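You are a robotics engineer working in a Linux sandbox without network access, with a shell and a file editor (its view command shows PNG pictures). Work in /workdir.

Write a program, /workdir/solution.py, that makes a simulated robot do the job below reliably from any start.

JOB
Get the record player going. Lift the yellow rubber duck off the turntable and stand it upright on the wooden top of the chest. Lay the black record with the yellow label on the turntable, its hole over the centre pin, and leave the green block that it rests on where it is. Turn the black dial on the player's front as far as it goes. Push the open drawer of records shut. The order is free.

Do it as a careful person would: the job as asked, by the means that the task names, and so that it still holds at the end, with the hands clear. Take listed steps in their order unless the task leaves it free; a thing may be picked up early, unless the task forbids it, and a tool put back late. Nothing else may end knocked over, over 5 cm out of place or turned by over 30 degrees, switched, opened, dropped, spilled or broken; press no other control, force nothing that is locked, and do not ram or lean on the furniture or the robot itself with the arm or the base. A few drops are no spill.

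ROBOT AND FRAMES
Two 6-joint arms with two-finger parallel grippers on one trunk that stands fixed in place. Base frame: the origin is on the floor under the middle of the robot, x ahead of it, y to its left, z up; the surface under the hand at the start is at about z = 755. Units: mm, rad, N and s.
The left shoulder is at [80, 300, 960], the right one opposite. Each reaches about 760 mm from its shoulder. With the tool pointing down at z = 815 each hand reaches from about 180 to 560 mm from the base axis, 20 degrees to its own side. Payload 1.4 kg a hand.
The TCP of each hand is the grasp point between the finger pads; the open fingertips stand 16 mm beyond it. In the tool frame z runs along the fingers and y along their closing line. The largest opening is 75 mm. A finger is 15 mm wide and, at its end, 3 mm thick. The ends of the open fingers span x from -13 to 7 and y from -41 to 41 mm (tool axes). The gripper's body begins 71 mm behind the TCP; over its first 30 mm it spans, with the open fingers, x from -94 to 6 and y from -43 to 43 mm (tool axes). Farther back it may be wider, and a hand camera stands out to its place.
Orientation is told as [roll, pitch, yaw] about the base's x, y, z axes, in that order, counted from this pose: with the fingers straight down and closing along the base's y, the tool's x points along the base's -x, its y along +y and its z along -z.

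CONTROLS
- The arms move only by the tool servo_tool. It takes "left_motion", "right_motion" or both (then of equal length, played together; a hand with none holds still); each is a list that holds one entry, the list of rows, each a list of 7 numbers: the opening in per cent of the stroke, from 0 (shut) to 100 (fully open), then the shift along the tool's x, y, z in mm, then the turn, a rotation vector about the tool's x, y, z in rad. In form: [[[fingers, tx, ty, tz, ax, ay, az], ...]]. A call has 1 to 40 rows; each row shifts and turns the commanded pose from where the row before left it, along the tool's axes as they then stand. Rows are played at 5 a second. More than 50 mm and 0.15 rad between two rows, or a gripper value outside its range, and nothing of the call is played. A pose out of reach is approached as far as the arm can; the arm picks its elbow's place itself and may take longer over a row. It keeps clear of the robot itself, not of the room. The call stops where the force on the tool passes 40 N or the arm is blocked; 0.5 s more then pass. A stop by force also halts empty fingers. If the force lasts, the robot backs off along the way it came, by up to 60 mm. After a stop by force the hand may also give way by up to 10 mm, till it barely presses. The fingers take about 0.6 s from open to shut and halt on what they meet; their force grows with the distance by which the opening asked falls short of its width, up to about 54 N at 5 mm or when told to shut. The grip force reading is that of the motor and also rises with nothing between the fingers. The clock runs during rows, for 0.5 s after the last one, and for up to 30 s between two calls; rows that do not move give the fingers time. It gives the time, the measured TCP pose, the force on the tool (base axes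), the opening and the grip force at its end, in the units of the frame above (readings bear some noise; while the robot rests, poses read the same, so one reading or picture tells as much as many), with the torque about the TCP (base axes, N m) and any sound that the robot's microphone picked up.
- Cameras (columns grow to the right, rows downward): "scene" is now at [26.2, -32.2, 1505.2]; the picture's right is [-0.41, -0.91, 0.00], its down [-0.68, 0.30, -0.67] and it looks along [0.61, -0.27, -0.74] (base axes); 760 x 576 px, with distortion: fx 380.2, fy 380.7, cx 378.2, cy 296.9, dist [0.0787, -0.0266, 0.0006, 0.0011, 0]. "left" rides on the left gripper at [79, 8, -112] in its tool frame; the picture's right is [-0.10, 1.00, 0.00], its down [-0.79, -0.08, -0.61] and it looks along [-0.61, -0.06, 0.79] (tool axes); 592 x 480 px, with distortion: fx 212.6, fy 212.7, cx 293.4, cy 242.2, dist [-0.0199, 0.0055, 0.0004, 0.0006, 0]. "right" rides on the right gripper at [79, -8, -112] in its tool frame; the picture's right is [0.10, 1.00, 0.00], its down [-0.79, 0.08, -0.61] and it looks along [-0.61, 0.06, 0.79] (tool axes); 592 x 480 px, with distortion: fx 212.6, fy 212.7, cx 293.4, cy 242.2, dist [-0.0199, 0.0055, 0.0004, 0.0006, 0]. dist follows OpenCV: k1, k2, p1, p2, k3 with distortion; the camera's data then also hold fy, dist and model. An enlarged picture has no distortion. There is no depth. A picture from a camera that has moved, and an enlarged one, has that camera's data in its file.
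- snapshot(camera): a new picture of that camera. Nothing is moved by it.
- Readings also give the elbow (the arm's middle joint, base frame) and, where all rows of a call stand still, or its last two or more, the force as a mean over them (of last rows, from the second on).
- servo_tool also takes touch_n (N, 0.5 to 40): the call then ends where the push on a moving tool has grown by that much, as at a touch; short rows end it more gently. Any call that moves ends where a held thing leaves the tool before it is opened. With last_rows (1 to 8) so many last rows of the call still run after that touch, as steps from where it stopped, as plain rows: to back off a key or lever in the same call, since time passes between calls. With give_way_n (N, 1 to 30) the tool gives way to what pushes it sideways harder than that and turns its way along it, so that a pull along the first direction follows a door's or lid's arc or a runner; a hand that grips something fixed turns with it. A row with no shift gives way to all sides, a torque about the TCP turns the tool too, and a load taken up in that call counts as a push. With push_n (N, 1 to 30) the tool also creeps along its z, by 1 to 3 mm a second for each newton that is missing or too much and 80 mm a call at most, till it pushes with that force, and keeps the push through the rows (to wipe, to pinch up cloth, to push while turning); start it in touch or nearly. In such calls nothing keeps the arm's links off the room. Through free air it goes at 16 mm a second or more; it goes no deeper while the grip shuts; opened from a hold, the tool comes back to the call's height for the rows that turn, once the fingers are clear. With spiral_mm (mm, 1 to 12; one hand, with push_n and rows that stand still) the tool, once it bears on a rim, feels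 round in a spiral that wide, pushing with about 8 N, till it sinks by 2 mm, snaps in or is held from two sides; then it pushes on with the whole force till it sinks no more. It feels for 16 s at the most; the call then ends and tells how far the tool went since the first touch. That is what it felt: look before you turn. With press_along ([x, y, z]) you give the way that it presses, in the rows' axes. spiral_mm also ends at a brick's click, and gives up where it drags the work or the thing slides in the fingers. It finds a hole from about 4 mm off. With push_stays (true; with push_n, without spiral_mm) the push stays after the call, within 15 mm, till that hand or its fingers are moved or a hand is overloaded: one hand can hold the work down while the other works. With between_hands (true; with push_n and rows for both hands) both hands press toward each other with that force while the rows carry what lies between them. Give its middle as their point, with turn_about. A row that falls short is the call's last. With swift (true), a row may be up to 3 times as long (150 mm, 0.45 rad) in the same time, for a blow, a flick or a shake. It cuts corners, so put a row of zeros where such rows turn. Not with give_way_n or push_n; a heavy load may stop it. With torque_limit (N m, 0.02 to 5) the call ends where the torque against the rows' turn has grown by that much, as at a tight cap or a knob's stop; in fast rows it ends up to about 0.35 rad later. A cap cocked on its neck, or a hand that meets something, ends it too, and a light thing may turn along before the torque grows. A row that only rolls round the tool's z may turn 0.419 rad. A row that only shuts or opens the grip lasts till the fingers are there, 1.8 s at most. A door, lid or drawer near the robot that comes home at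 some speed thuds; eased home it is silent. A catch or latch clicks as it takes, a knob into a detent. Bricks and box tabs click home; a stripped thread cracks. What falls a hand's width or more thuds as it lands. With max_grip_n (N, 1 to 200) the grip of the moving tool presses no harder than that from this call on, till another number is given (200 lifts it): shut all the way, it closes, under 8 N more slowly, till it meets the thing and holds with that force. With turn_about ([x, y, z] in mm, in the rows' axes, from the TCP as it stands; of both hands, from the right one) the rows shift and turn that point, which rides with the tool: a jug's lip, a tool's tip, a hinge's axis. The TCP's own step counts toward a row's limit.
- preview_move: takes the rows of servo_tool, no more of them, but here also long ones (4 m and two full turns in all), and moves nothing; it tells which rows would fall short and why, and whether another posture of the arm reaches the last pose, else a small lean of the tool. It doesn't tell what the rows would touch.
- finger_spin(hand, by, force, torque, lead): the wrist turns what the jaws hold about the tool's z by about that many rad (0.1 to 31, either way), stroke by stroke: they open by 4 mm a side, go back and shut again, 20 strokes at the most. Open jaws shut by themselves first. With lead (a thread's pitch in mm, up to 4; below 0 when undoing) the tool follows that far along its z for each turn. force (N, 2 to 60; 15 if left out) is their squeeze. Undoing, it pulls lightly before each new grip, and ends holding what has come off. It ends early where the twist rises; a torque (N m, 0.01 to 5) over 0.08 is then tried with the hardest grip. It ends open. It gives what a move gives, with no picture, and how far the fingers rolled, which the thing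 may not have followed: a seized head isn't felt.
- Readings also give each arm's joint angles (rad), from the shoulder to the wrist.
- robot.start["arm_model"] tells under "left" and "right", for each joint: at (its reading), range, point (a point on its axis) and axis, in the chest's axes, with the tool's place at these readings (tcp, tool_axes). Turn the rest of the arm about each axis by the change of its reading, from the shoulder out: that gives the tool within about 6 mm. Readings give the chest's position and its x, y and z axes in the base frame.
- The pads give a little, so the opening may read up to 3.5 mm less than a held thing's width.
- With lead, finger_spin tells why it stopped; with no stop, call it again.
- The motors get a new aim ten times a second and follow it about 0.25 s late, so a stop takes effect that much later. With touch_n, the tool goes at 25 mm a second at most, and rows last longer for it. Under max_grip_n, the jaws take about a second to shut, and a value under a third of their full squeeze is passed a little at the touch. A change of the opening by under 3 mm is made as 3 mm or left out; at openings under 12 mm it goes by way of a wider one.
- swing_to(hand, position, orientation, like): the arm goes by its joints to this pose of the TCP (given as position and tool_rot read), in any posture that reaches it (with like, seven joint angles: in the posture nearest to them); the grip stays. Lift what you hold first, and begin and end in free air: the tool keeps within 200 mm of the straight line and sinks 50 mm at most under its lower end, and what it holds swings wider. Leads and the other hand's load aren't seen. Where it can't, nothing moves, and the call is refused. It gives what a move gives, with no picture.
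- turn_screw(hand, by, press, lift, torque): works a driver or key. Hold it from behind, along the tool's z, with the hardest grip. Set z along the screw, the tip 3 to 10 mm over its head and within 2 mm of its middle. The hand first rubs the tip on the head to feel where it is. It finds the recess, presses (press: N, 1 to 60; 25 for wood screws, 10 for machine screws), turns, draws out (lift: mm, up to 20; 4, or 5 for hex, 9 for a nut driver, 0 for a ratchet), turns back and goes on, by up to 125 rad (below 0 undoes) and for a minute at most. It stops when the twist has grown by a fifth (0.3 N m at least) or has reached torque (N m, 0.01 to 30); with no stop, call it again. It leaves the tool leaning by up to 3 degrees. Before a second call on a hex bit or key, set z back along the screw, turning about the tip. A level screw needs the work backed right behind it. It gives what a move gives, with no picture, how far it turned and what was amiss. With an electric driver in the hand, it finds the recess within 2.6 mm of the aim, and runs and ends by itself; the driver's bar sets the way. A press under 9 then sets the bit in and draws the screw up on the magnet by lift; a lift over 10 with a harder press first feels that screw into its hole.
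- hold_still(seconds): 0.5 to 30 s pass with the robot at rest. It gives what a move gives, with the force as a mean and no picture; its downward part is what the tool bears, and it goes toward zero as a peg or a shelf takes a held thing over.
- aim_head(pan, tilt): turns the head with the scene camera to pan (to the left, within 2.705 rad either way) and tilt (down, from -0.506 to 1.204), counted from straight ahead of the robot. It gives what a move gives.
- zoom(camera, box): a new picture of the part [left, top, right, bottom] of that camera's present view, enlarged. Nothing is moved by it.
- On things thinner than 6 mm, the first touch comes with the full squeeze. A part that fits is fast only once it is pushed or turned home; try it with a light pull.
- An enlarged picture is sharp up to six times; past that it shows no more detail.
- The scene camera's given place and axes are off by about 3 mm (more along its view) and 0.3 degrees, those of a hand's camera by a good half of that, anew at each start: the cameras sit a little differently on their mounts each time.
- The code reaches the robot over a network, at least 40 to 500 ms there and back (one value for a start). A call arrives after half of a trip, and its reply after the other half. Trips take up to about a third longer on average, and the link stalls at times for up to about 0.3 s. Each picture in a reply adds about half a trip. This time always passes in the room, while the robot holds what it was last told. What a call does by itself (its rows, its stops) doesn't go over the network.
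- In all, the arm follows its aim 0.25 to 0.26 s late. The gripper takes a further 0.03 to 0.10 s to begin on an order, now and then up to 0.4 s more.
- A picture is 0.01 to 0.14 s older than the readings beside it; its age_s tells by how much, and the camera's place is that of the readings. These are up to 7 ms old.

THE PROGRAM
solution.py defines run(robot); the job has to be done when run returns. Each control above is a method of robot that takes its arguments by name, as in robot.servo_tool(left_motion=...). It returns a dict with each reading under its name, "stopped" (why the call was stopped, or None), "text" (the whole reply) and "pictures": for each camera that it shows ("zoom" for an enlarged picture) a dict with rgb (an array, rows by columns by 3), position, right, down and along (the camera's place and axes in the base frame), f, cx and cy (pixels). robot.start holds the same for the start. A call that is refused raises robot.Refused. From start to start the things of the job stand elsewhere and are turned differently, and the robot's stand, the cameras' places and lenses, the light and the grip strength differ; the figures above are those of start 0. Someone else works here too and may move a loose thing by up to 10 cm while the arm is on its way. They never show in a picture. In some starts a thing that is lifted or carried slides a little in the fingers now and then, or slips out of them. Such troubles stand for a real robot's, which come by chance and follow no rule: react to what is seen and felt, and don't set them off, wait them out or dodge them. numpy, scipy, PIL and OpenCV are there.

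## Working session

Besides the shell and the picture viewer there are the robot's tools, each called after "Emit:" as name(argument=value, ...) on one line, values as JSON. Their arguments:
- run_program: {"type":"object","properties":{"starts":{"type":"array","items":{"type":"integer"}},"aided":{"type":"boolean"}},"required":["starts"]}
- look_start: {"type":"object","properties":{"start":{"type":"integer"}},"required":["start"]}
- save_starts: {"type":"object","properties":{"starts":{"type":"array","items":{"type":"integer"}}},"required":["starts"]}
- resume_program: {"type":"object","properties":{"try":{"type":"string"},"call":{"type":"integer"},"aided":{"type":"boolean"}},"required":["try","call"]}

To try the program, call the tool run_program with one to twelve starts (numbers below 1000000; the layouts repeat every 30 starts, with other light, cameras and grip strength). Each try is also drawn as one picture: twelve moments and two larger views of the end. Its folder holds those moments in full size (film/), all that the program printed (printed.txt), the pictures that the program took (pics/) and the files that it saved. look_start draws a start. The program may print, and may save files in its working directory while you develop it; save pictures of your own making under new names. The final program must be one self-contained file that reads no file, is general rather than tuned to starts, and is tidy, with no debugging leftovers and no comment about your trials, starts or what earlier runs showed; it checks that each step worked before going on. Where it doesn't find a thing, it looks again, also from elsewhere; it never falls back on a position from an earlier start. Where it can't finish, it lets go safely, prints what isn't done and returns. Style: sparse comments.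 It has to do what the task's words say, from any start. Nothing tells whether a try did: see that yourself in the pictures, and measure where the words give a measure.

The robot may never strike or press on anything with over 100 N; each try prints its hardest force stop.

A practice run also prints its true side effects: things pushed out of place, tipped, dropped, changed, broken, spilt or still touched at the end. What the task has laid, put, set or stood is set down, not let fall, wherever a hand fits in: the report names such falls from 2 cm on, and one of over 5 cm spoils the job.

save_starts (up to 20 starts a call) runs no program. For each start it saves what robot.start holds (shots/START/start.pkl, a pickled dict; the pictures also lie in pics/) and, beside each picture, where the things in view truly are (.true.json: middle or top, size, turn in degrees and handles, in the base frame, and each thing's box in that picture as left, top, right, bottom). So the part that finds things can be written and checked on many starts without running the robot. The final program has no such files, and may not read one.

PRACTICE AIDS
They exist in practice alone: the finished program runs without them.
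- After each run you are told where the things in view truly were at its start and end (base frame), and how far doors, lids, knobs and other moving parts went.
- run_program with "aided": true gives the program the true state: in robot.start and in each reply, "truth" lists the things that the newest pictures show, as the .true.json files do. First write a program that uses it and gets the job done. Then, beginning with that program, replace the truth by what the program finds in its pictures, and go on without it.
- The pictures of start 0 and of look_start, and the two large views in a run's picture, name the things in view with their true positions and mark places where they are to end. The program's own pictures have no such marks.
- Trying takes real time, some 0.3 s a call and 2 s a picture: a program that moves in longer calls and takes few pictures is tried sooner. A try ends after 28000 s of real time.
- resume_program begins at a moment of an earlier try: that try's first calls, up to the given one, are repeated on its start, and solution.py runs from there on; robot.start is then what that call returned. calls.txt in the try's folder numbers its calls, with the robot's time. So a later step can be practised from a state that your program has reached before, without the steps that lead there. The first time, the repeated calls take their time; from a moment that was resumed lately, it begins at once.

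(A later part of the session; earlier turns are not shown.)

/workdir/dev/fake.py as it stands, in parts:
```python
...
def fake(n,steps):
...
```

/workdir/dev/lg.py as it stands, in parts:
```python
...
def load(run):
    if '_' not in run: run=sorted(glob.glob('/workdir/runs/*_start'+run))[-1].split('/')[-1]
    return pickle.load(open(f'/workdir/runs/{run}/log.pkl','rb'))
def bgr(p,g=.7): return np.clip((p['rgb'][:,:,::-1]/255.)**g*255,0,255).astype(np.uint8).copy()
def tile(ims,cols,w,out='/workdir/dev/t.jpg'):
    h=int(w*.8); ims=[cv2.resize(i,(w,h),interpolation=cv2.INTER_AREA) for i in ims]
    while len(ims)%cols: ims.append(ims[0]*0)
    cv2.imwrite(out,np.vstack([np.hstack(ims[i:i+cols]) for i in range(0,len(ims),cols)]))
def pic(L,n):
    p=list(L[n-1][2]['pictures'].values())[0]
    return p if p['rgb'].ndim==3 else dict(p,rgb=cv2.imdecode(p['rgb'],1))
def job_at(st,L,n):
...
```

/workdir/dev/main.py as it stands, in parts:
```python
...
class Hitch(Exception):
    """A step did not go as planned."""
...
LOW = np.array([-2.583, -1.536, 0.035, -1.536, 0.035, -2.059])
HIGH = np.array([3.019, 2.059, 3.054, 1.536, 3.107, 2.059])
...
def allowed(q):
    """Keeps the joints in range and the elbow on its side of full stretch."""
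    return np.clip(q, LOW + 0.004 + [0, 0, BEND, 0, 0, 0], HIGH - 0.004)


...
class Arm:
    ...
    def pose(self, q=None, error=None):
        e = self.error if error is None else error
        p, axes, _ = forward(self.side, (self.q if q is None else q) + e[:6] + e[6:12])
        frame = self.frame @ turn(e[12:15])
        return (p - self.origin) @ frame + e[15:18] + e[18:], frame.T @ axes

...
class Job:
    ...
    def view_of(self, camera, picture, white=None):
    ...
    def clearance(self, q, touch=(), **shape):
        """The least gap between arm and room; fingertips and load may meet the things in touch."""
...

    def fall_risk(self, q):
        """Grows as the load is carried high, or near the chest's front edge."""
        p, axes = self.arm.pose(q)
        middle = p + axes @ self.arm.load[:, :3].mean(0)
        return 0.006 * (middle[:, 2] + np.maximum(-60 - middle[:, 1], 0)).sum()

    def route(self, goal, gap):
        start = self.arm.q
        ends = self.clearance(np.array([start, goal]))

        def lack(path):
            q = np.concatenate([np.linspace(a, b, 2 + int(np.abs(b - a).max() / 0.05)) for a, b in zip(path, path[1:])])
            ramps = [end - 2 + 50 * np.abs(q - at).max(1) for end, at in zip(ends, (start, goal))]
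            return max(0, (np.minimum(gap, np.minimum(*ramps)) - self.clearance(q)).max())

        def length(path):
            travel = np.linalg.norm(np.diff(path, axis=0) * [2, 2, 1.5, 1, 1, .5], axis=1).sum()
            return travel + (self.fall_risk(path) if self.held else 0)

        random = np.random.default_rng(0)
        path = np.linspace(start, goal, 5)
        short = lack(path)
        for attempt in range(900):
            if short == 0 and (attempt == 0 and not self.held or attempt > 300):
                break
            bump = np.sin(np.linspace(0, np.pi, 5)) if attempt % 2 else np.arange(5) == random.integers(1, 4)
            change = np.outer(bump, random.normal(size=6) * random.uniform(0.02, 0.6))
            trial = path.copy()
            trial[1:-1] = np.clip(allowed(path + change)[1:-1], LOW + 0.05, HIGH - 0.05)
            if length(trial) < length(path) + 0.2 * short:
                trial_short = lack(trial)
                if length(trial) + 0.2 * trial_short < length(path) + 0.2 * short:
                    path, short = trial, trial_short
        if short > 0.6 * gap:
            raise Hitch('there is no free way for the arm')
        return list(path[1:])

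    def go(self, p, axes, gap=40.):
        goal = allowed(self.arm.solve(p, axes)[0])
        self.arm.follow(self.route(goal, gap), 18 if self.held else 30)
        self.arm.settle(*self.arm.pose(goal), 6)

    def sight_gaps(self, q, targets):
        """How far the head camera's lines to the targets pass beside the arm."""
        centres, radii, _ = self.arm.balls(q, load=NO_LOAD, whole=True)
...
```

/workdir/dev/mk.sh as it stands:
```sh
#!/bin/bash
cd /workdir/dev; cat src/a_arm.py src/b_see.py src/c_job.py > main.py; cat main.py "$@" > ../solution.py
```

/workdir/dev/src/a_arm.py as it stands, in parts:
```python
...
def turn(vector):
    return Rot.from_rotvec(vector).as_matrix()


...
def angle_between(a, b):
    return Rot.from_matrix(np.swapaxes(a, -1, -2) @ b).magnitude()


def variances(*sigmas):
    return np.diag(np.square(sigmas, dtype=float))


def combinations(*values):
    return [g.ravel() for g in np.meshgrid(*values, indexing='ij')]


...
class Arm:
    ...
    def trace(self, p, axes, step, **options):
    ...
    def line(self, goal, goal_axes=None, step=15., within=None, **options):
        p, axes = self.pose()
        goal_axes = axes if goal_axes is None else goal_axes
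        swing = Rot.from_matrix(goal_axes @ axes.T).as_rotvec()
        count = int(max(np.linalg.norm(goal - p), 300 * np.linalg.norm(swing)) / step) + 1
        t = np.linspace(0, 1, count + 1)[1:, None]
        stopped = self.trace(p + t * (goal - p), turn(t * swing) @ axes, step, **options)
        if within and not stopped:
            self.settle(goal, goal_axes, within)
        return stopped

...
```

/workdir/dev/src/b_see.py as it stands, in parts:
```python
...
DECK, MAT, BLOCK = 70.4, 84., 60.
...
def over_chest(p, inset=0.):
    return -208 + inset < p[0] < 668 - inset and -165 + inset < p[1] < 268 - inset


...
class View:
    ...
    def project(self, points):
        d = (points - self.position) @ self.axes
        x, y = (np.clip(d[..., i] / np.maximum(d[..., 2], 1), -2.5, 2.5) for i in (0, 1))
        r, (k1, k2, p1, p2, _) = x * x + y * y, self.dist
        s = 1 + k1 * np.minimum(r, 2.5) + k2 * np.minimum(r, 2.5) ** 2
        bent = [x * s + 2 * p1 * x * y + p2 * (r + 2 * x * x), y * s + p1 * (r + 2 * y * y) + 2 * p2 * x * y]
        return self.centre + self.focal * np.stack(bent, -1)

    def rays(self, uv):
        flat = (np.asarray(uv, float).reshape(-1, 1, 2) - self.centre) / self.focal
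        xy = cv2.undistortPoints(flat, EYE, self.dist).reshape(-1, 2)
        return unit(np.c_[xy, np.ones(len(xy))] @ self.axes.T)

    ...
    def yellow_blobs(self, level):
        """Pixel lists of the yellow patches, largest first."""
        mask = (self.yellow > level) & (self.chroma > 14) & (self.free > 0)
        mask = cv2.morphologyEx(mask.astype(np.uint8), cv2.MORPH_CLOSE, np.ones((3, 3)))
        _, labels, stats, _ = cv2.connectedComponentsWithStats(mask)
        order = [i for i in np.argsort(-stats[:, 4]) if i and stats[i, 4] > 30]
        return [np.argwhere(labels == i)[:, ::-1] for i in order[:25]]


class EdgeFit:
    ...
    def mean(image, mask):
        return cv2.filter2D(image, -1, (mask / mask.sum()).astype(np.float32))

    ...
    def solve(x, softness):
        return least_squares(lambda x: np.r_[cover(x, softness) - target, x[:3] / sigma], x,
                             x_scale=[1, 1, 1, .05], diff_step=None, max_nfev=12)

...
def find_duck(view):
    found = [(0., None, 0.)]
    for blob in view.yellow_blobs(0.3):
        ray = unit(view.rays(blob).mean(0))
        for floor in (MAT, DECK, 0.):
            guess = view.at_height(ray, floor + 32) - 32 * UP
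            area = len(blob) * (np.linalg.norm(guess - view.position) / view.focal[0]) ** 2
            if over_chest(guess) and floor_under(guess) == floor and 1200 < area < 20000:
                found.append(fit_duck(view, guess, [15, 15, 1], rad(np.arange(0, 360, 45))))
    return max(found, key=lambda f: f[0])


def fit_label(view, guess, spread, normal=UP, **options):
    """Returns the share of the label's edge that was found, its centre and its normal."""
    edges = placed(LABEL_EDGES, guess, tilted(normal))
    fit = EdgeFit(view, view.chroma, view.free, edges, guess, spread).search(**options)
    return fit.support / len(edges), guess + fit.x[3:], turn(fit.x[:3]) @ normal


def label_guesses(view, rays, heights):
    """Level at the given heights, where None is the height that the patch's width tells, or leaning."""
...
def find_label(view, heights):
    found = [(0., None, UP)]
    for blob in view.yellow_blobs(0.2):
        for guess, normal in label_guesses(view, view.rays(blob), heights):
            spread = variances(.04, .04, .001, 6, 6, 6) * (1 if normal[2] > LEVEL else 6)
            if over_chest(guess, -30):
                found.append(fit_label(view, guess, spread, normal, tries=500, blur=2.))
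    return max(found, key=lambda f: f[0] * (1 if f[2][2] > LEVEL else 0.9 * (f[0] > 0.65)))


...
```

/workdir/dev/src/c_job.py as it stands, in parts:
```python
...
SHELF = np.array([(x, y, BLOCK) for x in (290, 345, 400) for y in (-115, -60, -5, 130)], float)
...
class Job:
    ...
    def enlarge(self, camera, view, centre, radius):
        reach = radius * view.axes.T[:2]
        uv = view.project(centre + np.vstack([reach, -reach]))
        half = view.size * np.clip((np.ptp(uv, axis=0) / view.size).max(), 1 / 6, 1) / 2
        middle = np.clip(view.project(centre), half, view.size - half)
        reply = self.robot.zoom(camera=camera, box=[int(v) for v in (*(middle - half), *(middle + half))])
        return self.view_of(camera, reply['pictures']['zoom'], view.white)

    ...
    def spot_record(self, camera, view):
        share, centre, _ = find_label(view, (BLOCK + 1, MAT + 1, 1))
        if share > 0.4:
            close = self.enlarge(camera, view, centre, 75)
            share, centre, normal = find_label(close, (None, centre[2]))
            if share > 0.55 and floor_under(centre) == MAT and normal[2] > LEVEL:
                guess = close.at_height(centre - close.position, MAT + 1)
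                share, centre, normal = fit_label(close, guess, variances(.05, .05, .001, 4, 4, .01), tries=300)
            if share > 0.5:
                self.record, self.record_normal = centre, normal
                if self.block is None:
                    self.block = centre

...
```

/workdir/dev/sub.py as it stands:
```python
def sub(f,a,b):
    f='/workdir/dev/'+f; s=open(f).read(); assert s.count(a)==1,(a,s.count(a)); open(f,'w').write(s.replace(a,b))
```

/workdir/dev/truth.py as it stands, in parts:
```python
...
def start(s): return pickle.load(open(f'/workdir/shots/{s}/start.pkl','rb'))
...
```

Emit:
run_program(starts=[10,11,18,14,21,26], aided=true)

```text
start 10: the program ran to its end; ended at 189 s after 97 calls; force stops 0; side effects: none; picture: runs/018_start10/film.png
truly, at the start (base frame, mm): rubber duck middle [567.0, 104.0, 885.0], turned 138.0 degrees; music chest top top [687.0, -111.0, 763.0], turned -84.0 degrees; valse record middle [581.0, -233.0, 824.0], turned 6.0 degrees; turntable top [604.0, 112.0, 847.0], turned -84.0 degrees; record player dial middle [475.0, -48.0, 803.0], turned to 0.0 degrees (shut 0.0, open 60.0); records drawer middle [547.0, 91.0, 635.0], slid to 70.0 (shut 0.0, open 299.0); block of soap middle [581.0, -233.0, 793.0], turned 6.0 degrees; turntable middle [604.0, 112.0, 842.0], turned to 0.0 degrees (shut 0.0, open 360.0); record player middle [608.0, 72.0, 806.0], turned -84.0 degrees; gavotte record middle [487.0, 180.0, 599.0], turned 108.0 degrees; tone arm middle [651.0, -39.0, 878.0], turned to -13.6 degrees (shut -14.0, open 0.0); cards drawer middle [663.0, -330.0, 635.0], slid to 0.0 (shut 0.0, open 299.0); tone arm pivot middle [705.0, -33.0, 862.0], turned to 0.0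 degrees (shut 0.0, open 36.0); tango record middle [508.0, -9.0, 599.0], turned 14.0 degrees
truly, at the end (base frame, mm): rubber duck middle [721.0, -396.0, 801.0], turned 84.0 degrees; music chest top top [687.0, -111.0, 763.0], turned -84.0 degrees; valse record middle [603.0, 112.0, 848.0], turned -38.0 degrees; turntable top [604.0, 112.0, 847.0], turned -83.0 degrees; record player dial middle [475.0, -48.0, 803.0], turned to 0.0 degrees (shut 0.0, open 60.0); records drawer middle [547.0, 91.0, 635.0], slid to 70.0 (shut 0.0, open 299.0); block of soap middle [581.0, -233.0, 793.0], turned 6.0 degrees; cards drawer middle [663.0, -330.0, 635.0], slid to 0.0 (shut 0.0, open 299.0); tone arm middle [651.0, -39.0, 878.0], turned to -13.7 degrees (shut -14.0, open 0.0); tone arm pivot middle [705.0, -33.0, 862.0], turned to 0.0 degrees (shut 0.0, open 36.0)
truly, parts that move: record player dial turns from 0 (shut) to 60 (open) degrees: 0 at the start, 0 to 0 on the way, 0 at the end; records drawer slides from 0 (shut) to 299 (open) mm: 70 at the start, 70 to 70 on the way, 70 at the end; turntable turns from 0 (shut) to 360 (open) degrees: 0 at the start, -0.3 to 0 on the way, -0.3 at the end; tone arm turns from -14 (shut) to 0 (open) degrees: -13.6 at the start, -13.7 to -13.6 on the way, -13.7 at the end; cards drawer slides from 0 (shut) to 299 (open) mm: 0 at the start, 0 to 0 on the way, 0 at the end; tone arm pivot turns from 0 (shut) to 36 (open) degrees: 0 at the start, 0 to 0 on the way, 0 at the end; turntable turns from 0 (shut) to 360 (open) degrees: 0 at the start, 0 to 0 on the way, -0 at the end; candles drawer slides from 0 (shut) to 299 (open) mm: 0 at the start, 0 to 0 on the way, 0 at the end
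DROP [ 401. -100.  136.]
Hitch: the right arm was left.
Done.

start 11: the program ran to its end; ended at 430 s after 245 calls; force stops 0; side effects: rubber duck was dropped, not set down; record waltz was dropped, not set down; rubber duck was let fall 15 cm into its place; valse record was let fall 13 cm into its place; picture: runs/018_start11/film.png
truly, at the start (base frame, mm): rubber duck middle [673.0, -74.0, 879.0], turned 22.0 degrees; music chest top top [555.0, -223.0, 758.0], turned -141.0 degrees; valse record middle [395.0, -199.0, 819.0], turned -51.0 degrees; turntable top [698.0, -34.0, 842.0], turned -141.0 degrees; record player dial middle [494.0, -11.0, 798.0], turned to 0.0 degrees (shut 0.0, open 60.0); records drawer middle [651.0, 4.0, 629.0], slid to 70.0 (shut 0.0, open 299.0); block of soap middle [395.0, -199.0, 788.0], turned -51.0 degrees; tone arm middle [596.0, -155.0, 872.0], turned to -13.6 degrees (shut -14.0, open 0.0); tone arm pivot middle [630.0, -197.0, 857.0], turned to 0.0 degrees (shut 0.0, open 36.0); cards drawer middle [357.0, -321.0, 629.0], slid to 0.0 (shut 0.0, open 299.0); record player plug middle [690.0, -391.0, 858.0], turned -141.0 degrees; record player cord middle [687.0, -311.0, 775.0]; record player middle [667.0, -59.0, 800.0], turned -141.0 degrees; turntable middle [698.0, -34.0, 836.0], turned to 0.0 degrees (shut 0.0, open 360.0); maps drawer middle [357.0, -321.0, 477.0], slid to 0.0 (shut 0.0, open 299.0); java record middle [664.0, -167.0, 593.0], turned 145.0 degrees
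truly, at the end (base frame, mm): rubber duck middle [908.0, -90.0, 795.0], turned -154.0 degrees; music chest top top [555.0, -223.0, 758.0], turned -141.0 degrees; valse record middle [466.0, -122.0, 810.0], turned -28.0 degrees; turntable top [698.0, -34.0, 842.0], turned -143.0 degrees; record player dial middle [494.0, -11.0, 798.0], turned to 0.0 degrees (shut 0.0, open 60.0); records drawer middle [651.0, 4.0, 629.0], slid to 70.0 (shut 0.0, open 299.0); block of soap middle [395.0, -199.0, 788.0], turned -51.0 degrees; cards drawer middle [357.0, -321.0, 629.0], slid to 0.0 (shut 0.0, open 299.0)
truly, parts that move: record player dial turns from 0 (shut) to 60 (open) degrees: 0 at the start, 0 to 0 on the way, 0 at the end; records drawer slides from 0 (shut) to 299 (open) mm: 70 at the start, 70 to 70 on the way, 70 at the end; tone arm turns from -14 (shut) to 0 (open) degrees: -13.6 at the start, -13.6 to 0 on the way, 0 at the end; tone arm pivot turns from 0 (shut) to 36 (open) degrees: 0 at the start, 0 to 7.1 on the way, 7.1 at the end; cards drawer slides from 0 (shut) to 299 (open) mm: 0 at the start, 0 to 0 on the way, 0 at the end; turntable turns from 0 (shut) to 360 (open) degrees: 0 at the start, 0 to 1.8 on the way, 1.8 at the end; maps drawer slides from 0 (shut) to 299 (open) mm: 0 at the start, 0 to 0 on the way, 0 at the end
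Hitch: the hand has lost its load.
Hitch: the duck is not in sight.
Hitch: the duck is not in sight.
Hitch: the duck is not in sight.
Hitch: the duck is not in sight.
DROP [349. -47. 211.]
Hitch: the right arm was left.
Hitch: the record is not in sight.
Hitch: the record is not in sight.
Hitch: the record is not in sight.
Hitch: the record is not in sight.
Not done: the duck is not stood on the chest; the record is not on the pin.

start 18: the program ran to its end; ended at 191 s after 88 calls; force stops 0; side effects: none; picture: runs/018_start18/film.png
truly, at the start (base frame, mm): rubber duck middle [485.0, -597.0, 872.0], turned -129.0 degrees; music chest top top [251.0, -638.0, 750.0], turned -174.0 degrees; valse record middle [129.0, -533.0, 811.0], turned -84.0 degrees; turntable top [474.0, -556.0, 834.0], turned -174.0 degrees; record player dial middle [314.0, -426.0, 790.0], turned to 0.0 degrees (shut 0.0, open 60.0); records drawer middle [453.0, -498.0, 622.0], slid to 70.0 (shut 0.0, open 299.0); tone arm middle [322.0, -603.0, 865.0], turned to -13.6 degrees (shut -14.0, open 0.0); block of soap middle [129.0, -533.0, 780.0], turned -84.0 degrees; tone arm pivot middle [329.0, -657.0, 849.0], turned to 0.0 degrees (shut 0.0, open 36.0); record player middle [434.0, -560.0, 792.0], turned -174.0 degrees; turntable middle [474.0, -556.0, 829.0], turned to 0.0 degrees (shut 0.0, open 360.0); record player plug middle [274.0, -853.0, 850.0], turned -174.0 degrees; record player cord middle [315.0, -783.0, 767.0]; cards drawer middle [31.0, -615.0, 622.0], slid to 0.0 (shut 0.0, open 299.0)
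truly, at the end (base frame, mm): rubber duck middle [164.0, -733.0, 788.0], turned -91.0 degrees; valse record middle [20.0, -745.0, 751.0], turned -77.0 degrees; turntable top [474.0, -556.0, 834.0], turned -174.0 degrees; record player dial middle [314.0, -426.0, 790.0], turned to 0.0 degrees (shut 0.0, open 60.0); records drawer middle [453.0, -498.0, 622.0], slid to 70.0 (shut 0.0, open 299.0); turntable middle [474.0, -556.0, 829.0], turned to 0.6 degrees (shut 0.0, open 360.0); record player middle [434.0, -560.0, 792.0], turned -174.0 degrees
truly, parts that move: record player dial turns from 0 (shut) to 60 (open) degrees: 0 at the start, 0 to 0 on the way, 0 at the end; records drawer slides from 0 (shut) to 299 (open) mm: 70 at the start, 70 to 70 on the way, 70 at the end; tone arm turns from -14 (shut) to 0 (open) degrees: -13.6 at the start, -13.6 to -13.6 on the way, -13.6 at the end; tone arm pivot turns from 0 (shut) to 36 (open) degrees: 0 at the start, 0 to 0 on the way, 0 at the end; turntable turns from 0 (shut) to 360 (open) degrees: 0 at the start, 0 to 0.6 on the way, 0.6 at the end; cards drawer slides from 0 (shut) to 299 (open) mm: 0 at the start, 0 to 0 on the way, 0 at the end; maps drawer slides from 0 (shut) to 299 (open) mm: 0 at the start, 0 to 0 on the way, 0 at the end
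DROP [355.  46. 230.]
Hitch: the right arm was left.
Hitch: there is no way to reach the record.
Hitch: there is no way to reach the record.
Hitch: there is no way to reach the record.
Hitch: there is no way to reach the record.
Not done: the record is not on the pin.

start 14: the program ran to its end; ended at 233 s after 147 calls; force stops 0; side effects: record waltz was dropped, not set down; valse record was let fall 8 cm into its place; picture: runs/018_start14/film.png
truly, at the start (base frame, mm): rubber duck middle [761.0, -158.0, 881.0], turned -177.0 degrees; valse record middle [440.0, -324.0, 820.0], turned -46.0 degrees; turntable top [726.0, -130.0, 843.0], turned -136.0 degrees; record player dial middle [520.0, -126.0, 799.0], turned to 0.0 degrees (shut 0.0, open 60.0); records drawer middle [674.0, -97.0, 631.0], slid to 70.0 (shut 0.0, open 299.0); block of soap middle [440.0, -324.0, 789.0], turned -46.0 degrees; tone arm middle [636.0, -260.0, 874.0], turned to -13.6 degrees (shut -14.0, open 0.0); tone arm pivot middle [674.0, -299.0, 858.0], turned to 0.0 degrees (shut 0.0, open 36.0); cards drawer middle [413.0, -448.0, 631.0], slid to 0.0 (shut 0.0, open 299.0); record player middle [697.0, -158.0, 802.0], turned -136.0 degrees; turntable middle [726.0, -130.0, 838.0], turned to 0.0 degrees (shut 0.0, open 360.0); record player cord middle [741.0, -406.0, 776.0]; tango record middle [572.0, -128.0, 595.0], turned -38.0 degrees; java record middle [704.0, -265.0, 595.0], turned 150.0 degrees; maps drawer middle [413.0, -448.0, 479.0], slid to 0.0 (shut 0.0, open 299.0)
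truly, at the end (base frame, mm): rubber duck middle [599.0, -481.0, 797.0], turned -176.0 degrees; music chest top top [601.0, -332.0, 760.0], turned -136.0 degrees; valse record middle [446.0, -380.0, 810.0], turned -50.0 degrees; turntable top [726.0, -130.0, 843.0], turned -136.0 degrees; record player dial middle [520.0, -126.0, 799.0], turned to 0.0 degrees (shut 0.0, open 60.0); records drawer middle [674.0, -97.0, 631.0], slid to 70.0 (shut 0.0, open 299.0); block of soap middle [440.0, -324.0, 789.0], turned -46.0 degrees; cards drawer middle [413.0, -448.0, 631.0], slid to 0.0 (shut 0.0, open 299.0)
truly, parts that move: record player dial turns from 0 (shut) to 60 (open) degrees: 0 at the start, 0 to 0 on the way, 0 at the end; records drawer slides from 0 (shut) to 299 (open) mm: 70 at the start, 70 to 70 on the way, 70 at the end; tone arm turns from -14 (shut) to 0 (open) degrees: -13.6 at the start, -13.6 to -13.6 on the way, -13.6 at the end; tone arm pivot turns from 0 (shut) to 36 (open) degrees: 0 at the start, 0 to 0 on the way, 0 at the end; cards drawer slides from 0 (shut) to 299 (open) mm: 0 at the start, 0 to 0 on the way, 0 at the end; turntable turns from 0 (shut) to 360 (open) degrees: 0 at the start, 0 to 0.5 on the way, 0.5 at the end; maps drawer slides from 0 (shut) to 299 (open) mm: 0 at the start, 0 to 0 on the way, 0 at the end
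DROP [ 339. -133.  151.]
Hitch: the right arm was left.
Hitch: the record is not in sight.
Hitch: the record is not in sight.
Hitch: the record is not in sight.
Hitch: the record is not in sight.
Not done: the record is not on the pin.

start 21: the program ran to its end; ended at 227 s after 105 calls; force stops 0; side effects: none; picture: runs/018_start21/film.png
truly, at the start (base frame, mm): rubber duck middle [560.0, -553.0, 888.0], turned -4.0 degrees; music chest top top [321.0, -667.0, 766.0], turned -174.0 degrees; valse record middle [199.0, -562.0, 827.0], turned -84.0 degrees; turntable top [544.0, -585.0, 850.0], turned -174.0 degrees; record player dial middle [384.0, -456.0, 806.0], turned to 0.0 degrees (shut 0.0, open 60.0); records drawer middle [523.0, -528.0, 637.0], slid to 70.0 (shut 0.0, open 299.0); block of soap middle [199.0, -562.0, 796.0], turned -84.0 degrees; tone arm middle [393.0, -632.0, 880.0], turned to -13.6 degrees (shut -14.0, open 0.0); tone arm pivot middle [399.0, -686.0, 865.0], turned to 0.0 degrees (shut 0.0, open 36.0); cards drawer middle [101.0, -644.0, 637.0], slid to 0.0 (shut 0.0, open 299.0); record player cord middle [385.0, -813.0, 783.0]; record player plug middle [344.0, -882.0, 866.0], turned -174.0 degrees; record player middle [504.0, -589.0, 808.0], turned -174.0 degrees; turntable middle [544.0, -585.0, 844.0], turned to 0.0 degrees (shut 0.0, open 360.0); tango record middle [424.0, -489.0, 601.0], turned -76.0 degrees; maps drawer middle [101.0, -644.0, 485.0], slid to 0.0 (shut 0.0, open 299.0)
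truly, at the end (base frame, mm): rubber duck middle [225.0, -765.0, 803.0], turned -6.0 degrees; music chest top top [321.0, -667.0, 766.0], turned -174.0 degrees; valse record middle [544.0, -585.0, 851.0], turned -38.0 degrees; turntable top [544.0, -585.0, 850.0], turned -173.0 degrees; record player dial middle [384.0, -456.0, 806.0], turned to 0.0 degrees (shut 0.0, open 60.0); records drawer middle [523.0, -528.0, 637.0], slid to 70.0 (shut 0.0, open 299.0)
truly, parts that move: record player dial turns from 0 (shut) to 60 (open) degrees: 0 at the start, 0 to 0 on the way, 0 at the end; records drawer slides from 0 (shut) to 299 (open) mm: 70 at the start, 70 to 70 on the way, 70 at the end; tone arm turns from -14 (shut) to 0 (open) degrees: -13.6 at the start, -13.7 to -13.6 on the way, -13.7 at the end; tone arm pivot turns from 0 (shut) to 36 (open) degrees: 0 at the start, 0 to 0 on the way, 0 at the end; cards drawer slides from 0 (shut) to 299 (open) mm: 0 at the start, 0 to 0 on the way, 0 at the end; turntable turns from 0 (shut) to 360 (open) degrees: 0 at the start, -0.5 to 0 on the way, -0.5 at the end; maps drawer slides from 0 (shut) to 299 (open) mm: 0 at the start, 0 to 0 on the way, 0 at the end; candles drawer slides from 0 (shut) to 299 (open) mm: 0 at the start, 0 to 0 on the way, 0 at the end
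DROP [ 288. -114.  145.]
Hitch: the right arm was left.
Done.

start 26: the program ran to its end; ended at 212 s after 108 calls; force stops 0; side effects: none; picture: runs/018_start26/film.png
truly, at the start (base frame, mm): rubber duck middle [711.0, -88.0, 876.0], turned 101.0 degrees; valse record middle [452.0, -332.0, 815.0], turned -44.0 degrees; turntable top [730.0, -127.0, 838.0], turned -134.0 degrees; record player dial middle [524.0, -132.0, 794.0], turned to 0.0 degrees (shut 0.0, open 60.0); records drawer middle [678.0, -97.0, 626.0], slid to 70.0 (shut 0.0, open 299.0); block of soap middle [452.0, -332.0, 784.0], turned -44.0 degrees; tone arm middle [645.0, -261.0, 868.0], turned to -13.6 degrees (shut -14.0, open 0.0); tone arm pivot middle [685.0, -298.0, 853.0], turned to 0.0 degrees (shut 0.0, open 36.0); cards drawer middle [430.0, -458.0, 626.0], slid to 0.0 (shut 0.0, open 299.0); record player middle [702.0, -156.0, 796.0], turned -134.0 degrees; turntable middle [730.0, -127.0, 833.0], turned to -0.0 degrees (shut 0.0, open 360.0); tango record middle [576.0, -132.0, 589.0], turned -36.0 degrees; record player plug middle [769.0, -483.0, 854.0], turned -134.0 degrees; java record middle [713.0, -264.0, 589.0], turned 152.0 degrees; maps drawer middle [430.0, -458.0, 474.0], slid to 0.0 (shut 0.0, open 299.0)
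truly, at the end (base frame, mm): rubber duck middle [625.0, -477.0, 792.0], turned 100.0 degrees; music chest top top [613.0, -334.0, 754.0], turned -134.0 degrees; valse record middle [730.0, -127.0, 839.0], turned -18.0 degrees; turntable top [730.0, -127.0, 838.0], turned -131.0 degrees; record player dial middle [524.0, -132.0, 794.0], turned to 0.0 degrees (shut 0.0, open 60.0); records drawer middle [678.0, -97.0, 626.0], slid to 70.0 (shut 0.0, open 299.0); tone arm middle [645.0, -261.0, 869.0], turned to -13.7 degrees (shut -14.0, open 0.0); tone arm pivot middle [685.0, -298.0, 853.0], turned to 0.0 degrees (shut 0.0, open 36.0); record player plug middle [769.0, -483.0, 854.0], turned -134.0 degrees; block of soap middle [452.0, -332.0, 784.0], turned -44.0 degrees; record player cord middle [756.0, -403.0, 771.0]; record player middle [702.0, -156.0, 796.0], turned -134.0 degrees; turntable middle [730.0, -127.0, 833.0], turned to -2.5 degrees (shut 0.0, open 360.0)
truly, parts that move: record player dial turns from 0 (shut) to 60 (open) degrees: 0 at the start, 0 to 0 on the way, 0 at the end; records drawer slides from 0 (shut) to 299 (open) mm: 70 at the start, 70 to 70 on the way, 70 at the end; tone arm turns from -14 (shut) to 0 (open) degrees: -13.6 at the start, -13.7 to -13.6 on the way, -13.7 at the end; tone arm pivot turns from 0 (shut) to 36 (open) degrees: 0 at the start, 0 to 0 on the way, 0 at the end; cards drawer slides from 0 (shut) to 299 (open) mm: 0 at the start, 0 to 0 on the way, 0 at the end; turntable turns from 0 (shut) to 360 (open) degrees: -0 at the start, -2.5 to -0 on the way, -2.5 at the end; maps drawer slides from 0 (shut) to 299 (open) mm: 0 at the start, 0 to 0 on the way, 0 at the end; candles drawer slides from 0 (shut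) to 299 (open) mm: 0 at the start, 0 to 0 on the way, 0 at the end
DROP [262. -86. 187.]
Hitch: the right arm was left.
Done.
```

```bash
cd /workdir/runs; n=$(grep -n "lost its" 018_start11/dev.txt | head -1 | cut -d: -f1); sed -n "$((n-7)),$((n+12))p" 018_start11/dev.txt | cut -c1-190; for s in 10 11 18 14 21 26; do echo == $s; grep -A14 "^DROP" 018_start$s/dev.txt | grep "TRUE rec\|find_label" | sed 's/.*TRUE record/TRUE/' | cut -c1-90; done; for f in 01[2-8]*; do grep -m1 "grip<pick_duck.* w [2-6]" $f/dev.txt | grep -o "w [0-9.]* [0-9]*" ; done | sort | tr '\n' ';'
```

```text
  #22 t42 _snd<settle<line<reach_for_duc 1 p [ 29.3  17.7 140.5] F [5 0 0] T [ 1  9 -3] w 74.9 0 q [ 52 116  71  28 239  51]  
  #23 t45 _snd<grip<pick_duck<move_duck< 1 p [ 27.9  16.9 138.3] F [0 0 1] T [-1 -9  2] w 46.4 20 q [ 52 118  69  29 238  51]  
  #24 t46 _snd<line<pick_duck<move_duck 3 p [ 33.3   7.3 169.8] F [-11   1  -2] T [ -1 -11   8] w 46.4 20 q [ 53 113  65  41 238  52]  
best a free place for the duck 26
duck_spot [350.  150.   54.6] az 129 pitch 27 yz -0.1 [1.6s]
route  [1.8s]
  #25 t53 _snd<go<move_duck<attempt 40 p [  5.4  46.3 278. ] F [-10   3   1] T [ 4  3 -2] w 11.0 0 q [ 40  90  90  -1 201  49] stopped in row 9 (right hand): the held thing left the tool; th
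Hitch: the hand has lost its load.
  #26 t55 _snd<grip<recover<attempt 3 p [  5.3  45.4 275.7] F [-4  1  1] T [-4 -3 -4] w 36.1 0 q [ 40  90  90  -1 201  49]  
  #27 t58 _snd<park<survey<attempt 12 p [201.8  17.6 460.9] F [-5  2  3] T [-1 11 -4] w 36.1 0 q [ 25   0 159   1 157   0]  
  #28 snapshot scene scan<survey<attempt  TRUE duck [-129  175   37] y-13 t0
  #29 zoom scene scan<survey<attempt 
fit_player 311/333 [-0. -0.  0.] [-0.1 -0.   0. ] strain 0 
fit_label 0.95 [338.8 -59.3  61.7] n [0.1 0. ] 
fit_label 0.74 [343.7 -72.8  84.7] n [-0.6  0.9] 
fit_label 0.48 [323.4 -26.2   2. ] n [ 0.1 -0.3] 
fit_label 0.20 [-108.4  165.2   55.1] n [-0.6  0.2] 
fit_label 0.20 [-89.7 147.5  86.2] n [ 0.2 -0.3] 
fit_label 0.17 [-164.4  221.6   -1.9] n [-0.1 -0. ] 
fit_label 0.26 [-204.3  263.9  -48.4] n [ 8.4 14.4] 
== 10
TRUE [343 -70  61] y90 t0
== 11
TRUE [236 -76  52] y113 t144 TRUE arm 0 TRUE pivot 7
== 18
TRUE [471 140   1] y97 t0
find_label 0.22 [330.3 114.   58.5] n [-0.1 -0.3] 
== 14
TRUE [375 -15  51] y86 t35
find_label 0.44 [331.1 194.    2.2] n [ 0.1 -0.2] 
== 21
TRUE [337 -55  61] y89 t0
== 26
TRUE [299 -15  50] y98 t35
find_label 0.00 None n [0. 0.] 
w 37.2 18;w 39.8 19;w 40.2 17;w 41.0 16;w 41.2 17;w 41.2 17;w 41.2 17;w 41.3 16;w 41.3 16;w 41.6 16;w 41.6 16;w 41.6 17;w 42.0 21;w 42.1 16;w 42.1 17;w 42.1 19;w 42.1 21;w 42.2 17;w 42.2 17;w 42.3 16;w 42.3 16;w 42.3 17;w 43.0 16;w 43.4 17;w 43.9 17;w 43.9 17;w 44.1 17;w 45.1 19;w 45.2 20;w 45.3 17;w 45.4 16;w 45.6 16;w 45.6 16;w 45.6 19;w 45.8 16;w 45.8 16;w 46.0 16;w 46.0 17;w 46.0 18;w 46.0 20;w 46.1 16;w 46.1 16;w 46.2 16;w 46.2 16;w 46.2 16;w 46.2 16;w 46.2 16;w 46.2 16;w 46.4 16;w 46.4 20;w 46.5 16;w 46.5 17;w 47.0 16;w 47.0 17;w 47.4 18;w 47.5 18;w 47.5 18;w 47.5 18;w 47.6 17;w 47.7 16;
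```

```bash
cd /workdir/dev; cat > /tmp/e.py <<'E'
import sys,re; sys.path.insert(0,'/workdir/dev')
from sub import sub
f='src/c_job.py'; A='src/a_arm.py'; B='src/b_see.py'
s=open(f).read()
a=s.index("    def fall_risk("); b=s.index("    def go(")
s=s[:a]+'''    def route(self, goal, gap):
        """Joint waypoints that keep the gap to the room; a load is carried low and over the chest."""
        arm = self.arm
        ends = np.array([arm.q, goal])
        end_gaps = self.clearance(ends)

        def lack(path):
            q = np.vstack([np.linspace(a, b, 2 + int(np.abs(b - a).max() / 0.05)) for a, b in zip(path, path[1:])])
            ramp = (end_gaps - 2 + 50 * np.abs(q[:, None] - ends).max(2)).min(1)
            return max(0, (np.minimum(gap, ramp) - self.clearance(q)).max())

        def cost(path):
            travel = np.linalg.norm(np.diff(path, axis=0) * [2, 2, 1.5, 1, 1, .5], axis=1).sum()
            if not self.held:
                return travel
            p, axes = arm.pose(np.vstack([path, (path[1:] + path[:-1]) / 2]))
            _, y, z = (p + axes @ arm.load[:, :3].mean(0)).T
            return travel + 0.006 * (z + np.maximum(-60 - y, 0)).sum()

        random = np.random.default_rng(0)
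        path = np.linspace(*ends, 5)
        short = lack(path)
        for attempt in range(900):
            if short == 0 and not self.held and (attempt == 0 or attempt > 250):
                break
            bump = np.sin(np.linspace(0, np.pi, 5)) if attempt % 2 else np.arange(5) == random.integers(1, 4)
            change = np.outer(bump, random.normal(size=6) * random.uniform(0.1, 0.8) ** 2)
            trial = path.copy()
            trial[1:-1] = np.clip(allowed(path + change)[1:-1], LOW + 0.05, HIGH - 0.05)
            if cost(trial) < cost(path) + 0.3 * short:
                trial_short = lack(trial)
                if cost(trial) + 0.3 * trial_short < cost(path) + 0.3 * short:
                    path, short = trial, trial_short
        if short > 0.6 * gap:
            raise Hitch('there is no free way for the arm')
        return list(path[1:])

'''+s[b:]
open(f,'w').write(s)
E
cat > q11.py <<'E'
from fake import *
Job.best=staticmethod(_b) if '_b' in dir() else Job.best
_r=Job.route
def route(s,g,gap):
    t=time.time(); P=_r(s,g,gap)
    if s.held:
        Q=np.vstack([np.linspace(a,b,12) for a,b in zip([s.arm.q]+P,P)]); p,A=s.arm.pose(Q); m=p+A@s.arm.load[:,:3].mean(0)
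        up=s.hold[1] if s.held=='duck' else np.array([0,1.,0])
        print(' %s(z%.0f y%.0f g%.0f tilt%.0f %.0fs)'%(s.held[0],m[:,2].max(),m[:,1].min(),s.clearance(Q[5:-5]).min(),d(np.arccos(np.abs((A@up)[:,2]).min())),time.time()-t),end='')
    return P
Job.route=route
for n in map(int,sys.argv[1:]): fake(n,['move_duck','lay_record'])
E
./mk.sh hook.py; cp main.py /tmp/main_old.py; (python q11.py 11 26 18 > /tmp/o1 & python q11.py 2 5 10 >/tmp/o2; wait; cat /tmp/o1 /tmp/o2); python /tmp/e.py; ./mk.sh hook.py; (python q11.py 11 26 18 > /tmp/o1 & python q11.py 2 5 10 >/tmp/o2; wait; cat /tmp/o1 /tmp/o2)
```

```text
11 2 11 2 Traceback (most recent call last):
  File "/workdir/dev/q11.py", line 12, in <module>
    for n in map(int,sys.argv[1:]): fake(n,['move_duck','lay_record'])
                                    ~~~~^^^^^^^^^^^^^^^^^^^^^^^^^^^^^^
  File "/workdir/dev/fake.py", line 32, in fake
    try: getattr(j,st)(); j.survey(); print(st[-4:],'%.0fs'%(time.time()-t),*['%s:%.0f'%(k[:4],v) for k,v in r.worst.items() if v<12],end=' | ')
         ~~~~~~~~~~~~~^^
  File "<string>", line 1206, in move_duck
  File "<string>", line 1192, in pick_duck
  File "<string>", line 1143, in reach_for_duck
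TypeError: <lambda>() takes 2 positional arguments but 3 were given
Traceback (most recent call last):
  File "/workdir/dev/q11.py", line 12, in <module>
    for n in map(int,sys.argv[1:]): fake(n,['move_duck','lay_record'])
                                    ~~~~^^^^^^^^^^^^^^^^^^^^^^^^^^^^^^
  File "/workdir/dev/fake.py", line 32, in fake
    try: getattr(j,st)(); j.survey(); print(st[-4:],'%.0fs'%(time.time()-t),*['%s:%.0f'%(k[:4],v) for k,v in r.worst.items() if v<12],end=' | ')
         ~~~~~~~~~~~~~^^
  File "<string>", line 1206, in move_duck
  File "<string>", line 1192, in pick_duck
  File "<string>", line 1143, in reach_for_duck
TypeError: <lambda>() takes 2 positional arguments but 3 were given
Traceback (most recent call last):
  File "/workdir/dev/q11.py", line 12, in <module>
    for n in map(int,sys.argv[1:]): fake(n,['move_duck','lay_record'])
                                    ~~~~^^^^^^^^^^^^^^^^^^^^^^^^^^^^^^
  File "/workdir/dev/fake.py", line 32, in fake
    try: getattr(j,st)(); j.survey(); print(st[-4:],'%.0fs'%(time.time()-t),*['%s:%.0f'%(k[:4],v) for k,v in r.worst.items() if v<12],end=' | ')
         ~~~~~~~~~~~~~^^
  File "<string>", line 1206, in move_duck
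  File "<string>", line 1192, in pick_duck
  File "<string>", line 1143, in reach_for_duck
TypeError: <lambda>() takes 2 positional arguments but 3 were given
Traceback (most recent call last):
  File "/workdir/dev/q11.py", line 12, in <module>
    for n in map(int,sys.argv[1:]): fake(n,['move_duck','lay_record'])
                                    ~~~~^^^^^^^^^^^^^^^^^^^^^^^^^^^^^^
  File "/workdir/dev/fake.py", line 32, in fake
    try: getattr(j,st)(); j.survey(); print(st[-4:],'%.0fs'%(time.time()-t),*['%s:%.0f'%(k[:4],v) for k,v in r.worst.items() if v<12],end=' | ')
         ~~~~~~~~~~~~~^^
  File "<string>", line 1206, in move_duck
  File "<string>", line 1192, in pick_duck
  File "<string>", line 1143, in reach_for_duck
TypeError: <lambda>() takes 2 positional arguments but 3 were given
```

```bash
cd /workdir/dev; sed -i '2d' q11.py; sed -i 's/^_r=Job.route/_rt=Job.route/; s/P=_r(/P=_rt(/; s/^def route(/def route_(/; s/Job.route=route/Job.route=route_/' q11.py; wc -l main.py; sed -n 1143p main.py; (python q11.py 11 26 18 > /tmp/o1 2>&1 & python q11.py 2 5 10 >/tmp/o2 2>&1; wait; tail -n 3 /tmp/o1 /tmp/o2)
```

```text
1537 main.py
            i = self.best(merit, 'the duck')
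==> /tmp/o1 <==
11 [11][10][22] d(z274 y4 g22 tilt47 4s)duck 10s | [11][8][10][32] r(z254 y-59 g26 tilt37 4s)[10] r(z187 y-49 g8 tilt14 2s)cord 20s play:2 turn:10 tone:5 | 
26 [6][6][34] d(z228 y-43 g22 tilt40 3s)duck 11s | [25][12][14][34] r(z202 y-58 g26 tilt14 3s)[14] r(z150 y-2 g26 tilt13 2s)cord 19s play:7 | 
18 [28][27][32] d(z168 y32 g23 tilt18 3s)duck 16s | [-10][-11][10][15] r(z233 y-61 g25 tilt90 6s)[10] r(z236 y-61 g25 tilt25 2s)cord 18s ches:9 play:9 turn:6 robo:9 reco:11 | 

==> /tmp/o2 <==
2 [27][26][32] d(z187 y-29 g23 tilt31 3s)duck 15s | [-0][-8][13][21] r(z230 y-67 g26 tilt87 6s)[13] r(z226 y-43 g24 tilt22 2s)cord 19s play:6 robo:3 | 
5 [26][26][34] d(z198 y26 g22 tilt31 3s)duck 10s | [26][16][12][16] r(z241 y-61 g27 tilt88 6s)[12] r(z194 y-59 g21 tilt18 2s)cord 21s play:4 tone:8 | 
10 [18][18][26] d(z188 y-44 g22 tilt27 3s)duck 10s | [34][22][14][32] r(z292 y-61 g25 tilt17 4s)[14] r(z155 y-1 g26 tilt13 1s)cord 20s play:7 | 
```

```bash
cd /workdir/dev; cat > /tmp/e.py <<'E'
import sys,re; sys.path.insert(0,'/workdir/dev')
from sub import sub
f='src/c_job.py'; A='src/a_arm.py'; B='src/b_see.py'
sub(f,'''        path = np.linspace(*ends, 5)
        short = lack(path)
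''','''        parts, (p, axes) = np.linspace(0, 1, 5), arm.pose(ends)
        arch, paths = np.sin(np.pi * parts), [np.linspace(*ends, 5)]
        for lift, back in zip(*combinations(np.arange(0, 141, 20), [0, 40, 80])) if self.held else ():
            places, turns = blend(p[0], axes[0], p[1], axes[1], parts)
            q = arm.solve(places + np.outer(np.sqrt(arch), [0, back, lift]), turns)[0]
            paths.append(np.vstack([arm.q, allowed(q[1:-1]), goal]))
        path = min(paths, key=lambda path: cost(path) + 0.3 * lack(path))
        short = lack(path)
''')
sub(f,"bump = np.sin(np.linspace(0, np.pi, 5)) if","bump = arch if")
sub(A,'''def variances(''','''def blend(p, axes, goal, goal_axes, parts):
    swing = Rot.from_matrix(goal_axes @ axes.T).as_rotvec()
    return p + np.outer(parts, goal - p), turn(np.outer(parts, swing)) @ axes


def variances(''')
sub(A,'''        swing = Rot.from_matrix(goal_axes @ axes.T).as_rotvec()
        count = int(max(np.linalg.norm(goal - p), 300 * np.linalg.norm(swing)) / step) + 1
        t = np.linspace(0, 1, count + 1)[1:, None]
        stopped = self.trace(p + t * (goal - p), turn(t * swing) @ axes, step, **options)
''','''        count = int(max(np.linalg.norm(goal - p), 300 * angle_between(axes, goal_axes)) / step) + 1
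        stopped = self.trace(*blend(p, axes, goal, goal_axes, np.linspace(0, 1, count + 1)[1:]), step, **options)
''')
E
python /tmp/e.py; ./mk.sh hook.py; (python q11.py 11 26 18 3 > /tmp/o1 2>&1 & python q11.py 2 5 10 24 >/tmp/o2 2>&1; wait; tail -n 4 /tmp/o1 /tmp/o2)
```

```text
==> /tmp/o1 <==
11 [11][10][22] d(z198 y-30 g20 tilt25 4s)duck 10s | [11][8][10][32] r(z207 y-59 g26 tilt28 5s)[10] r(z184 y-54 g8 tilt14 2s)cord 23s play:2 turn:10 tone:5 | 
26 [6][6][34] d(z192 y-43 g23 tilt12 2s)duck 9s | [25][12][14][34] r(z197 y-58 g25 tilt16 3s)[14] r(z150 y-2 g27 tilt13 2s)cord 20s play:7 | 
18 [28][27][32] d(z168 y32 g22 tilt16 2s)duck 15s | [-10][-11][10][17] r(z276 y-61 g16 tilt79 18s)[10] r(z234 y-34 g26 tilt27 2s)cord 30s ches:9 play:12 turn:8 robo:9 reco:11 | 
3 [-10][-11][17] d(z206 y-68 g22 tilt21 3s)duck 28s play:8 tone:10 | [23][16][11][31] r(z212 y-60 g25 tilt31 4s)[11] r(z148 y-32 g11 tilt12 2s)cord 19s play:2 tone:4 | 

==> /tmp/o2 <==
2 [27][26][32] d(z168 y-29 g22 tilt28 3s)duck 16s | [-0][-8][13][21] r(z230 y-58 g26 tilt89 6s)[13] r(z232 y-59 g25 tilt19 2s)cord 21s play:6 robo:3 | 
5 [26][26][34] d(z177 y44 g24 tilt11 2s)duck 10s | [26][16][12][16] r(z256 y-61 g25 tilt87 7s)[12] r(z189 y-63 g19 tilt17 2s)cord 21s play:4 tone:7 | 
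10 [18][18][26] d(z190 y-44 g22 tilt9 3s)duck 11s | [34][22][14][32] r(z194 y-61 g25 tilt17 4s)[14] r(z150 y-1 g26 tilt13 2s)cord 24s play:6 | 
24 [25][25][34] d(z201 y-53 g21 tilt7 2s)duck 9s | [25][13][14][33] r(z174 y-58 g26 tilt16 3s)[14] r(z153 y-0 g26 tilt13 2s)cord 19s play:7 | 
```

```bash
cd /workdir/dev; cat > l2.py <<'E'
from lg import *
ims=[]
for run in ('018_start14','017_start14','018_start26'):
    st,L=load(run)
    N=[i+1 for i,l in enumerate(L) if l[0]=='snapshot' and 'survey' in l[3] and l[4]['record'] is None and l[4]['duck'] is not None]
    for n in (N[0],N[2]):
        cam=L[n-1][1]['camera']; j=job_at(st,L,n); v=j.view_of(cam,pic(L,n)); r=find_label(v,(61,85,1)); print(run,cam,'%.2f'%r[0],r[1],d(np.arccos(r[2][2])).round())
        for b in v.yellow_blobs(.2):
            for g,nn in label_guesses(v,v.rays(b),()):
                if over_chest(g): print('   ',len(b),g,nn*10,fit_label(v,g,variances(.04,.04,.001,6,6,6)*6,nn,tries=500,blur=2.)[:2])
        u=np.clip(v.project(np.array([380,-30,40.])).astype(int),100,380); ims.append(bgr(pic(L,n))[u[1]-75:u[1]+75,u[0]-100:u[0]+100])
tile(ims,6,210)
E
python l2.py
```

```text
018_start14 scene 0.43 [330.6 193.8   2.6] 0.0
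    746 [329.8 173.9  18.2] [ 0.1 -3.8  9.3] (np.float64(0.2915353136644895), array([335.1, 180.1,  22.7]))
018_start14 right 0.26 [327.6 183.1   0.5] 0.0
    9989 [357.7  -5.9  32.8] [ 4.7 -1.8  8.6] (np.float64(0.1691246078077616), array([361.9,   0.4,  24.4]))
    2737 [328.  177.5   3. ] [ 4.9 -5.   7.1] (np.float64(0.3519271348447081), array([322.6, 187.7,  12.5]))
017_start14 scene 0.49 [439.6 -57.4   0.7] 0.0
    1081 [ 440.4 -127.2  102.5] [ 3.5 -0.4  9.3] (np.float64(0.5560926265008959), array([ 438.1, -122.2,  101.7]))
    1049 [ 342.9 -109.8  102.9] [-6.3 -4.1  6.6] (np.float64(0.3807094721773932), array([ 343.5, -113. ,  101.1]))
    758 [333.6 153.7  41.3] [-0.6 -3.2  9.4] (np.float64(0.3162747046159227), array([337.2, 159.1,  45.7]))
017_start14 right 0.29 [370.   92.3  87. ] 0.0
    14533 [334.7 -66.2  46.7] [-3.4  2.2  9.1] (np.float64(0.15162368742881083), array([323.6, -61.7,  35.7]))
    2954 [327.8 183.2   3.7] [-0.6 -6.   7.9] (np.float64(0.3122034050936343), array([323.5, 186. ,   9.5]))
018_start26 scene 0.04 [ 620.9 -110.     1. ] 0.0
    682 [ 600.  -164.8   86.1] [3.5 3.6 8.7] (np.float64(0.08514021828282384), array([ 602.7, -161.3,   89. ]))
018_start26 right 0.94 [298.1 -13.6  53.1] 34.0
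    46410 [406.  -68.6 180.5] [-5.2  4.   7.5] (np.float64(0.08393100162639339), array([407.7, -77.8, 176.2]))
    2456 [300.5 -17.1  52.2] [-2.7  4.8  8.3] (np.float64(0.9358304520916267), array([298.1, -13.6,  53.1]))
```

View /workdir/dev/t.jpg

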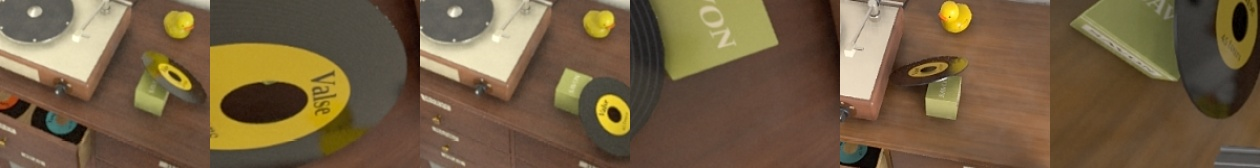

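```bash
cd /workdir/dev; cat > /tmp/e.py <<'E'
import sys,re; sys.path.insert(0,'/workdir/dev')
from sub import sub
f='src/c_job.py'; A='src/a_arm.py'; B='src/b_see.py'
sub(B,"    for blob in view.yellow_blobs(0.2):\n","    for blob in view.yellow_blobs(0.2) + view.yellow_blobs(0.45):\n")
sub(B,"    for blob in view.yellow_blobs(0.3):\n","    for blob in view.yellow_blobs(0.3) + view.yellow_blobs(0.5):\n")
sub(B,"(self.chroma > 14)","(self.chroma > 14 + 100 * (level - 0.2))")
E
python /tmp/e.py; cat > /tmp/cfg.py <<'E'
_pl=Job.place_record; _ds=Job.duck_spot; _w=[]
def _which(s):
    return int(abs(s.robot.start['right_position'][0])*10)%2
def _fail(s):
    if _which(s): raise Hitch('test')
    return _pl(s)
def _fail2(s):
    if not _which(s): raise Hitch('test')
    return _ds(s)
Job.place_record=_fail; Job.duck_spot=_fail2
Job.dial_turned=lambda s:True
E
./mk.sh hook.py /tmp/cfg.py; python l2.py | grep -v "^  "; python - <<'E'
from truth import *
print([(n,int(abs(start(n)['right_position'][0])*10)%2) for n in (5,10,14,21,24,26)])
E
```

```text
018_start14 scene 0.43 [331.3 193.6   3. ] 0.0
018_start14 right 0.26 [327.6 183.1   0.5] 0.0
017_start14 scene 0.78 [440.  -98.2  63.9] 23.0
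017_start14 right 0.29 [370.   92.3  87. ] 0.0
018_start26 scene 0.40 [324.7 194.6   1. ] 0.0
018_start26 right 0.94 [298.1 -13.6  53.1] 34.0
[(5, 0), (10, 0), (14, 0), (21, 1), (24, 0), (26, 1)]
```

```bash
cd /workdir/dev; cat > /tmp/e.py <<'E'
import sys,re; sys.path.insert(0,'/workdir/dev')
from sub import sub
f='src/c_job.py'; A='src/a_arm.py'; B='src/b_see.py'
sub(f,'''        share, centre, _ = find_label(view, (BLOCK + 1, MAT + 1, 1))
        if share > 0.4:
''','''        heights = BLOCK + 1, MAT + 1, 1
        found = [find_label(view, heights)]
        if found[0][0] < 0.6:
            found.append(find_label(self.enlarge(camera, view, SHELF.mean(0), 200), heights))
        share, centre, _ = max(found, key=lambda f: f[0])
        if share > 0.4:
''')
E
python /tmp/e.py; ./mk.sh hook.py /tmp/cfg.py
```

```text
(no output)
```

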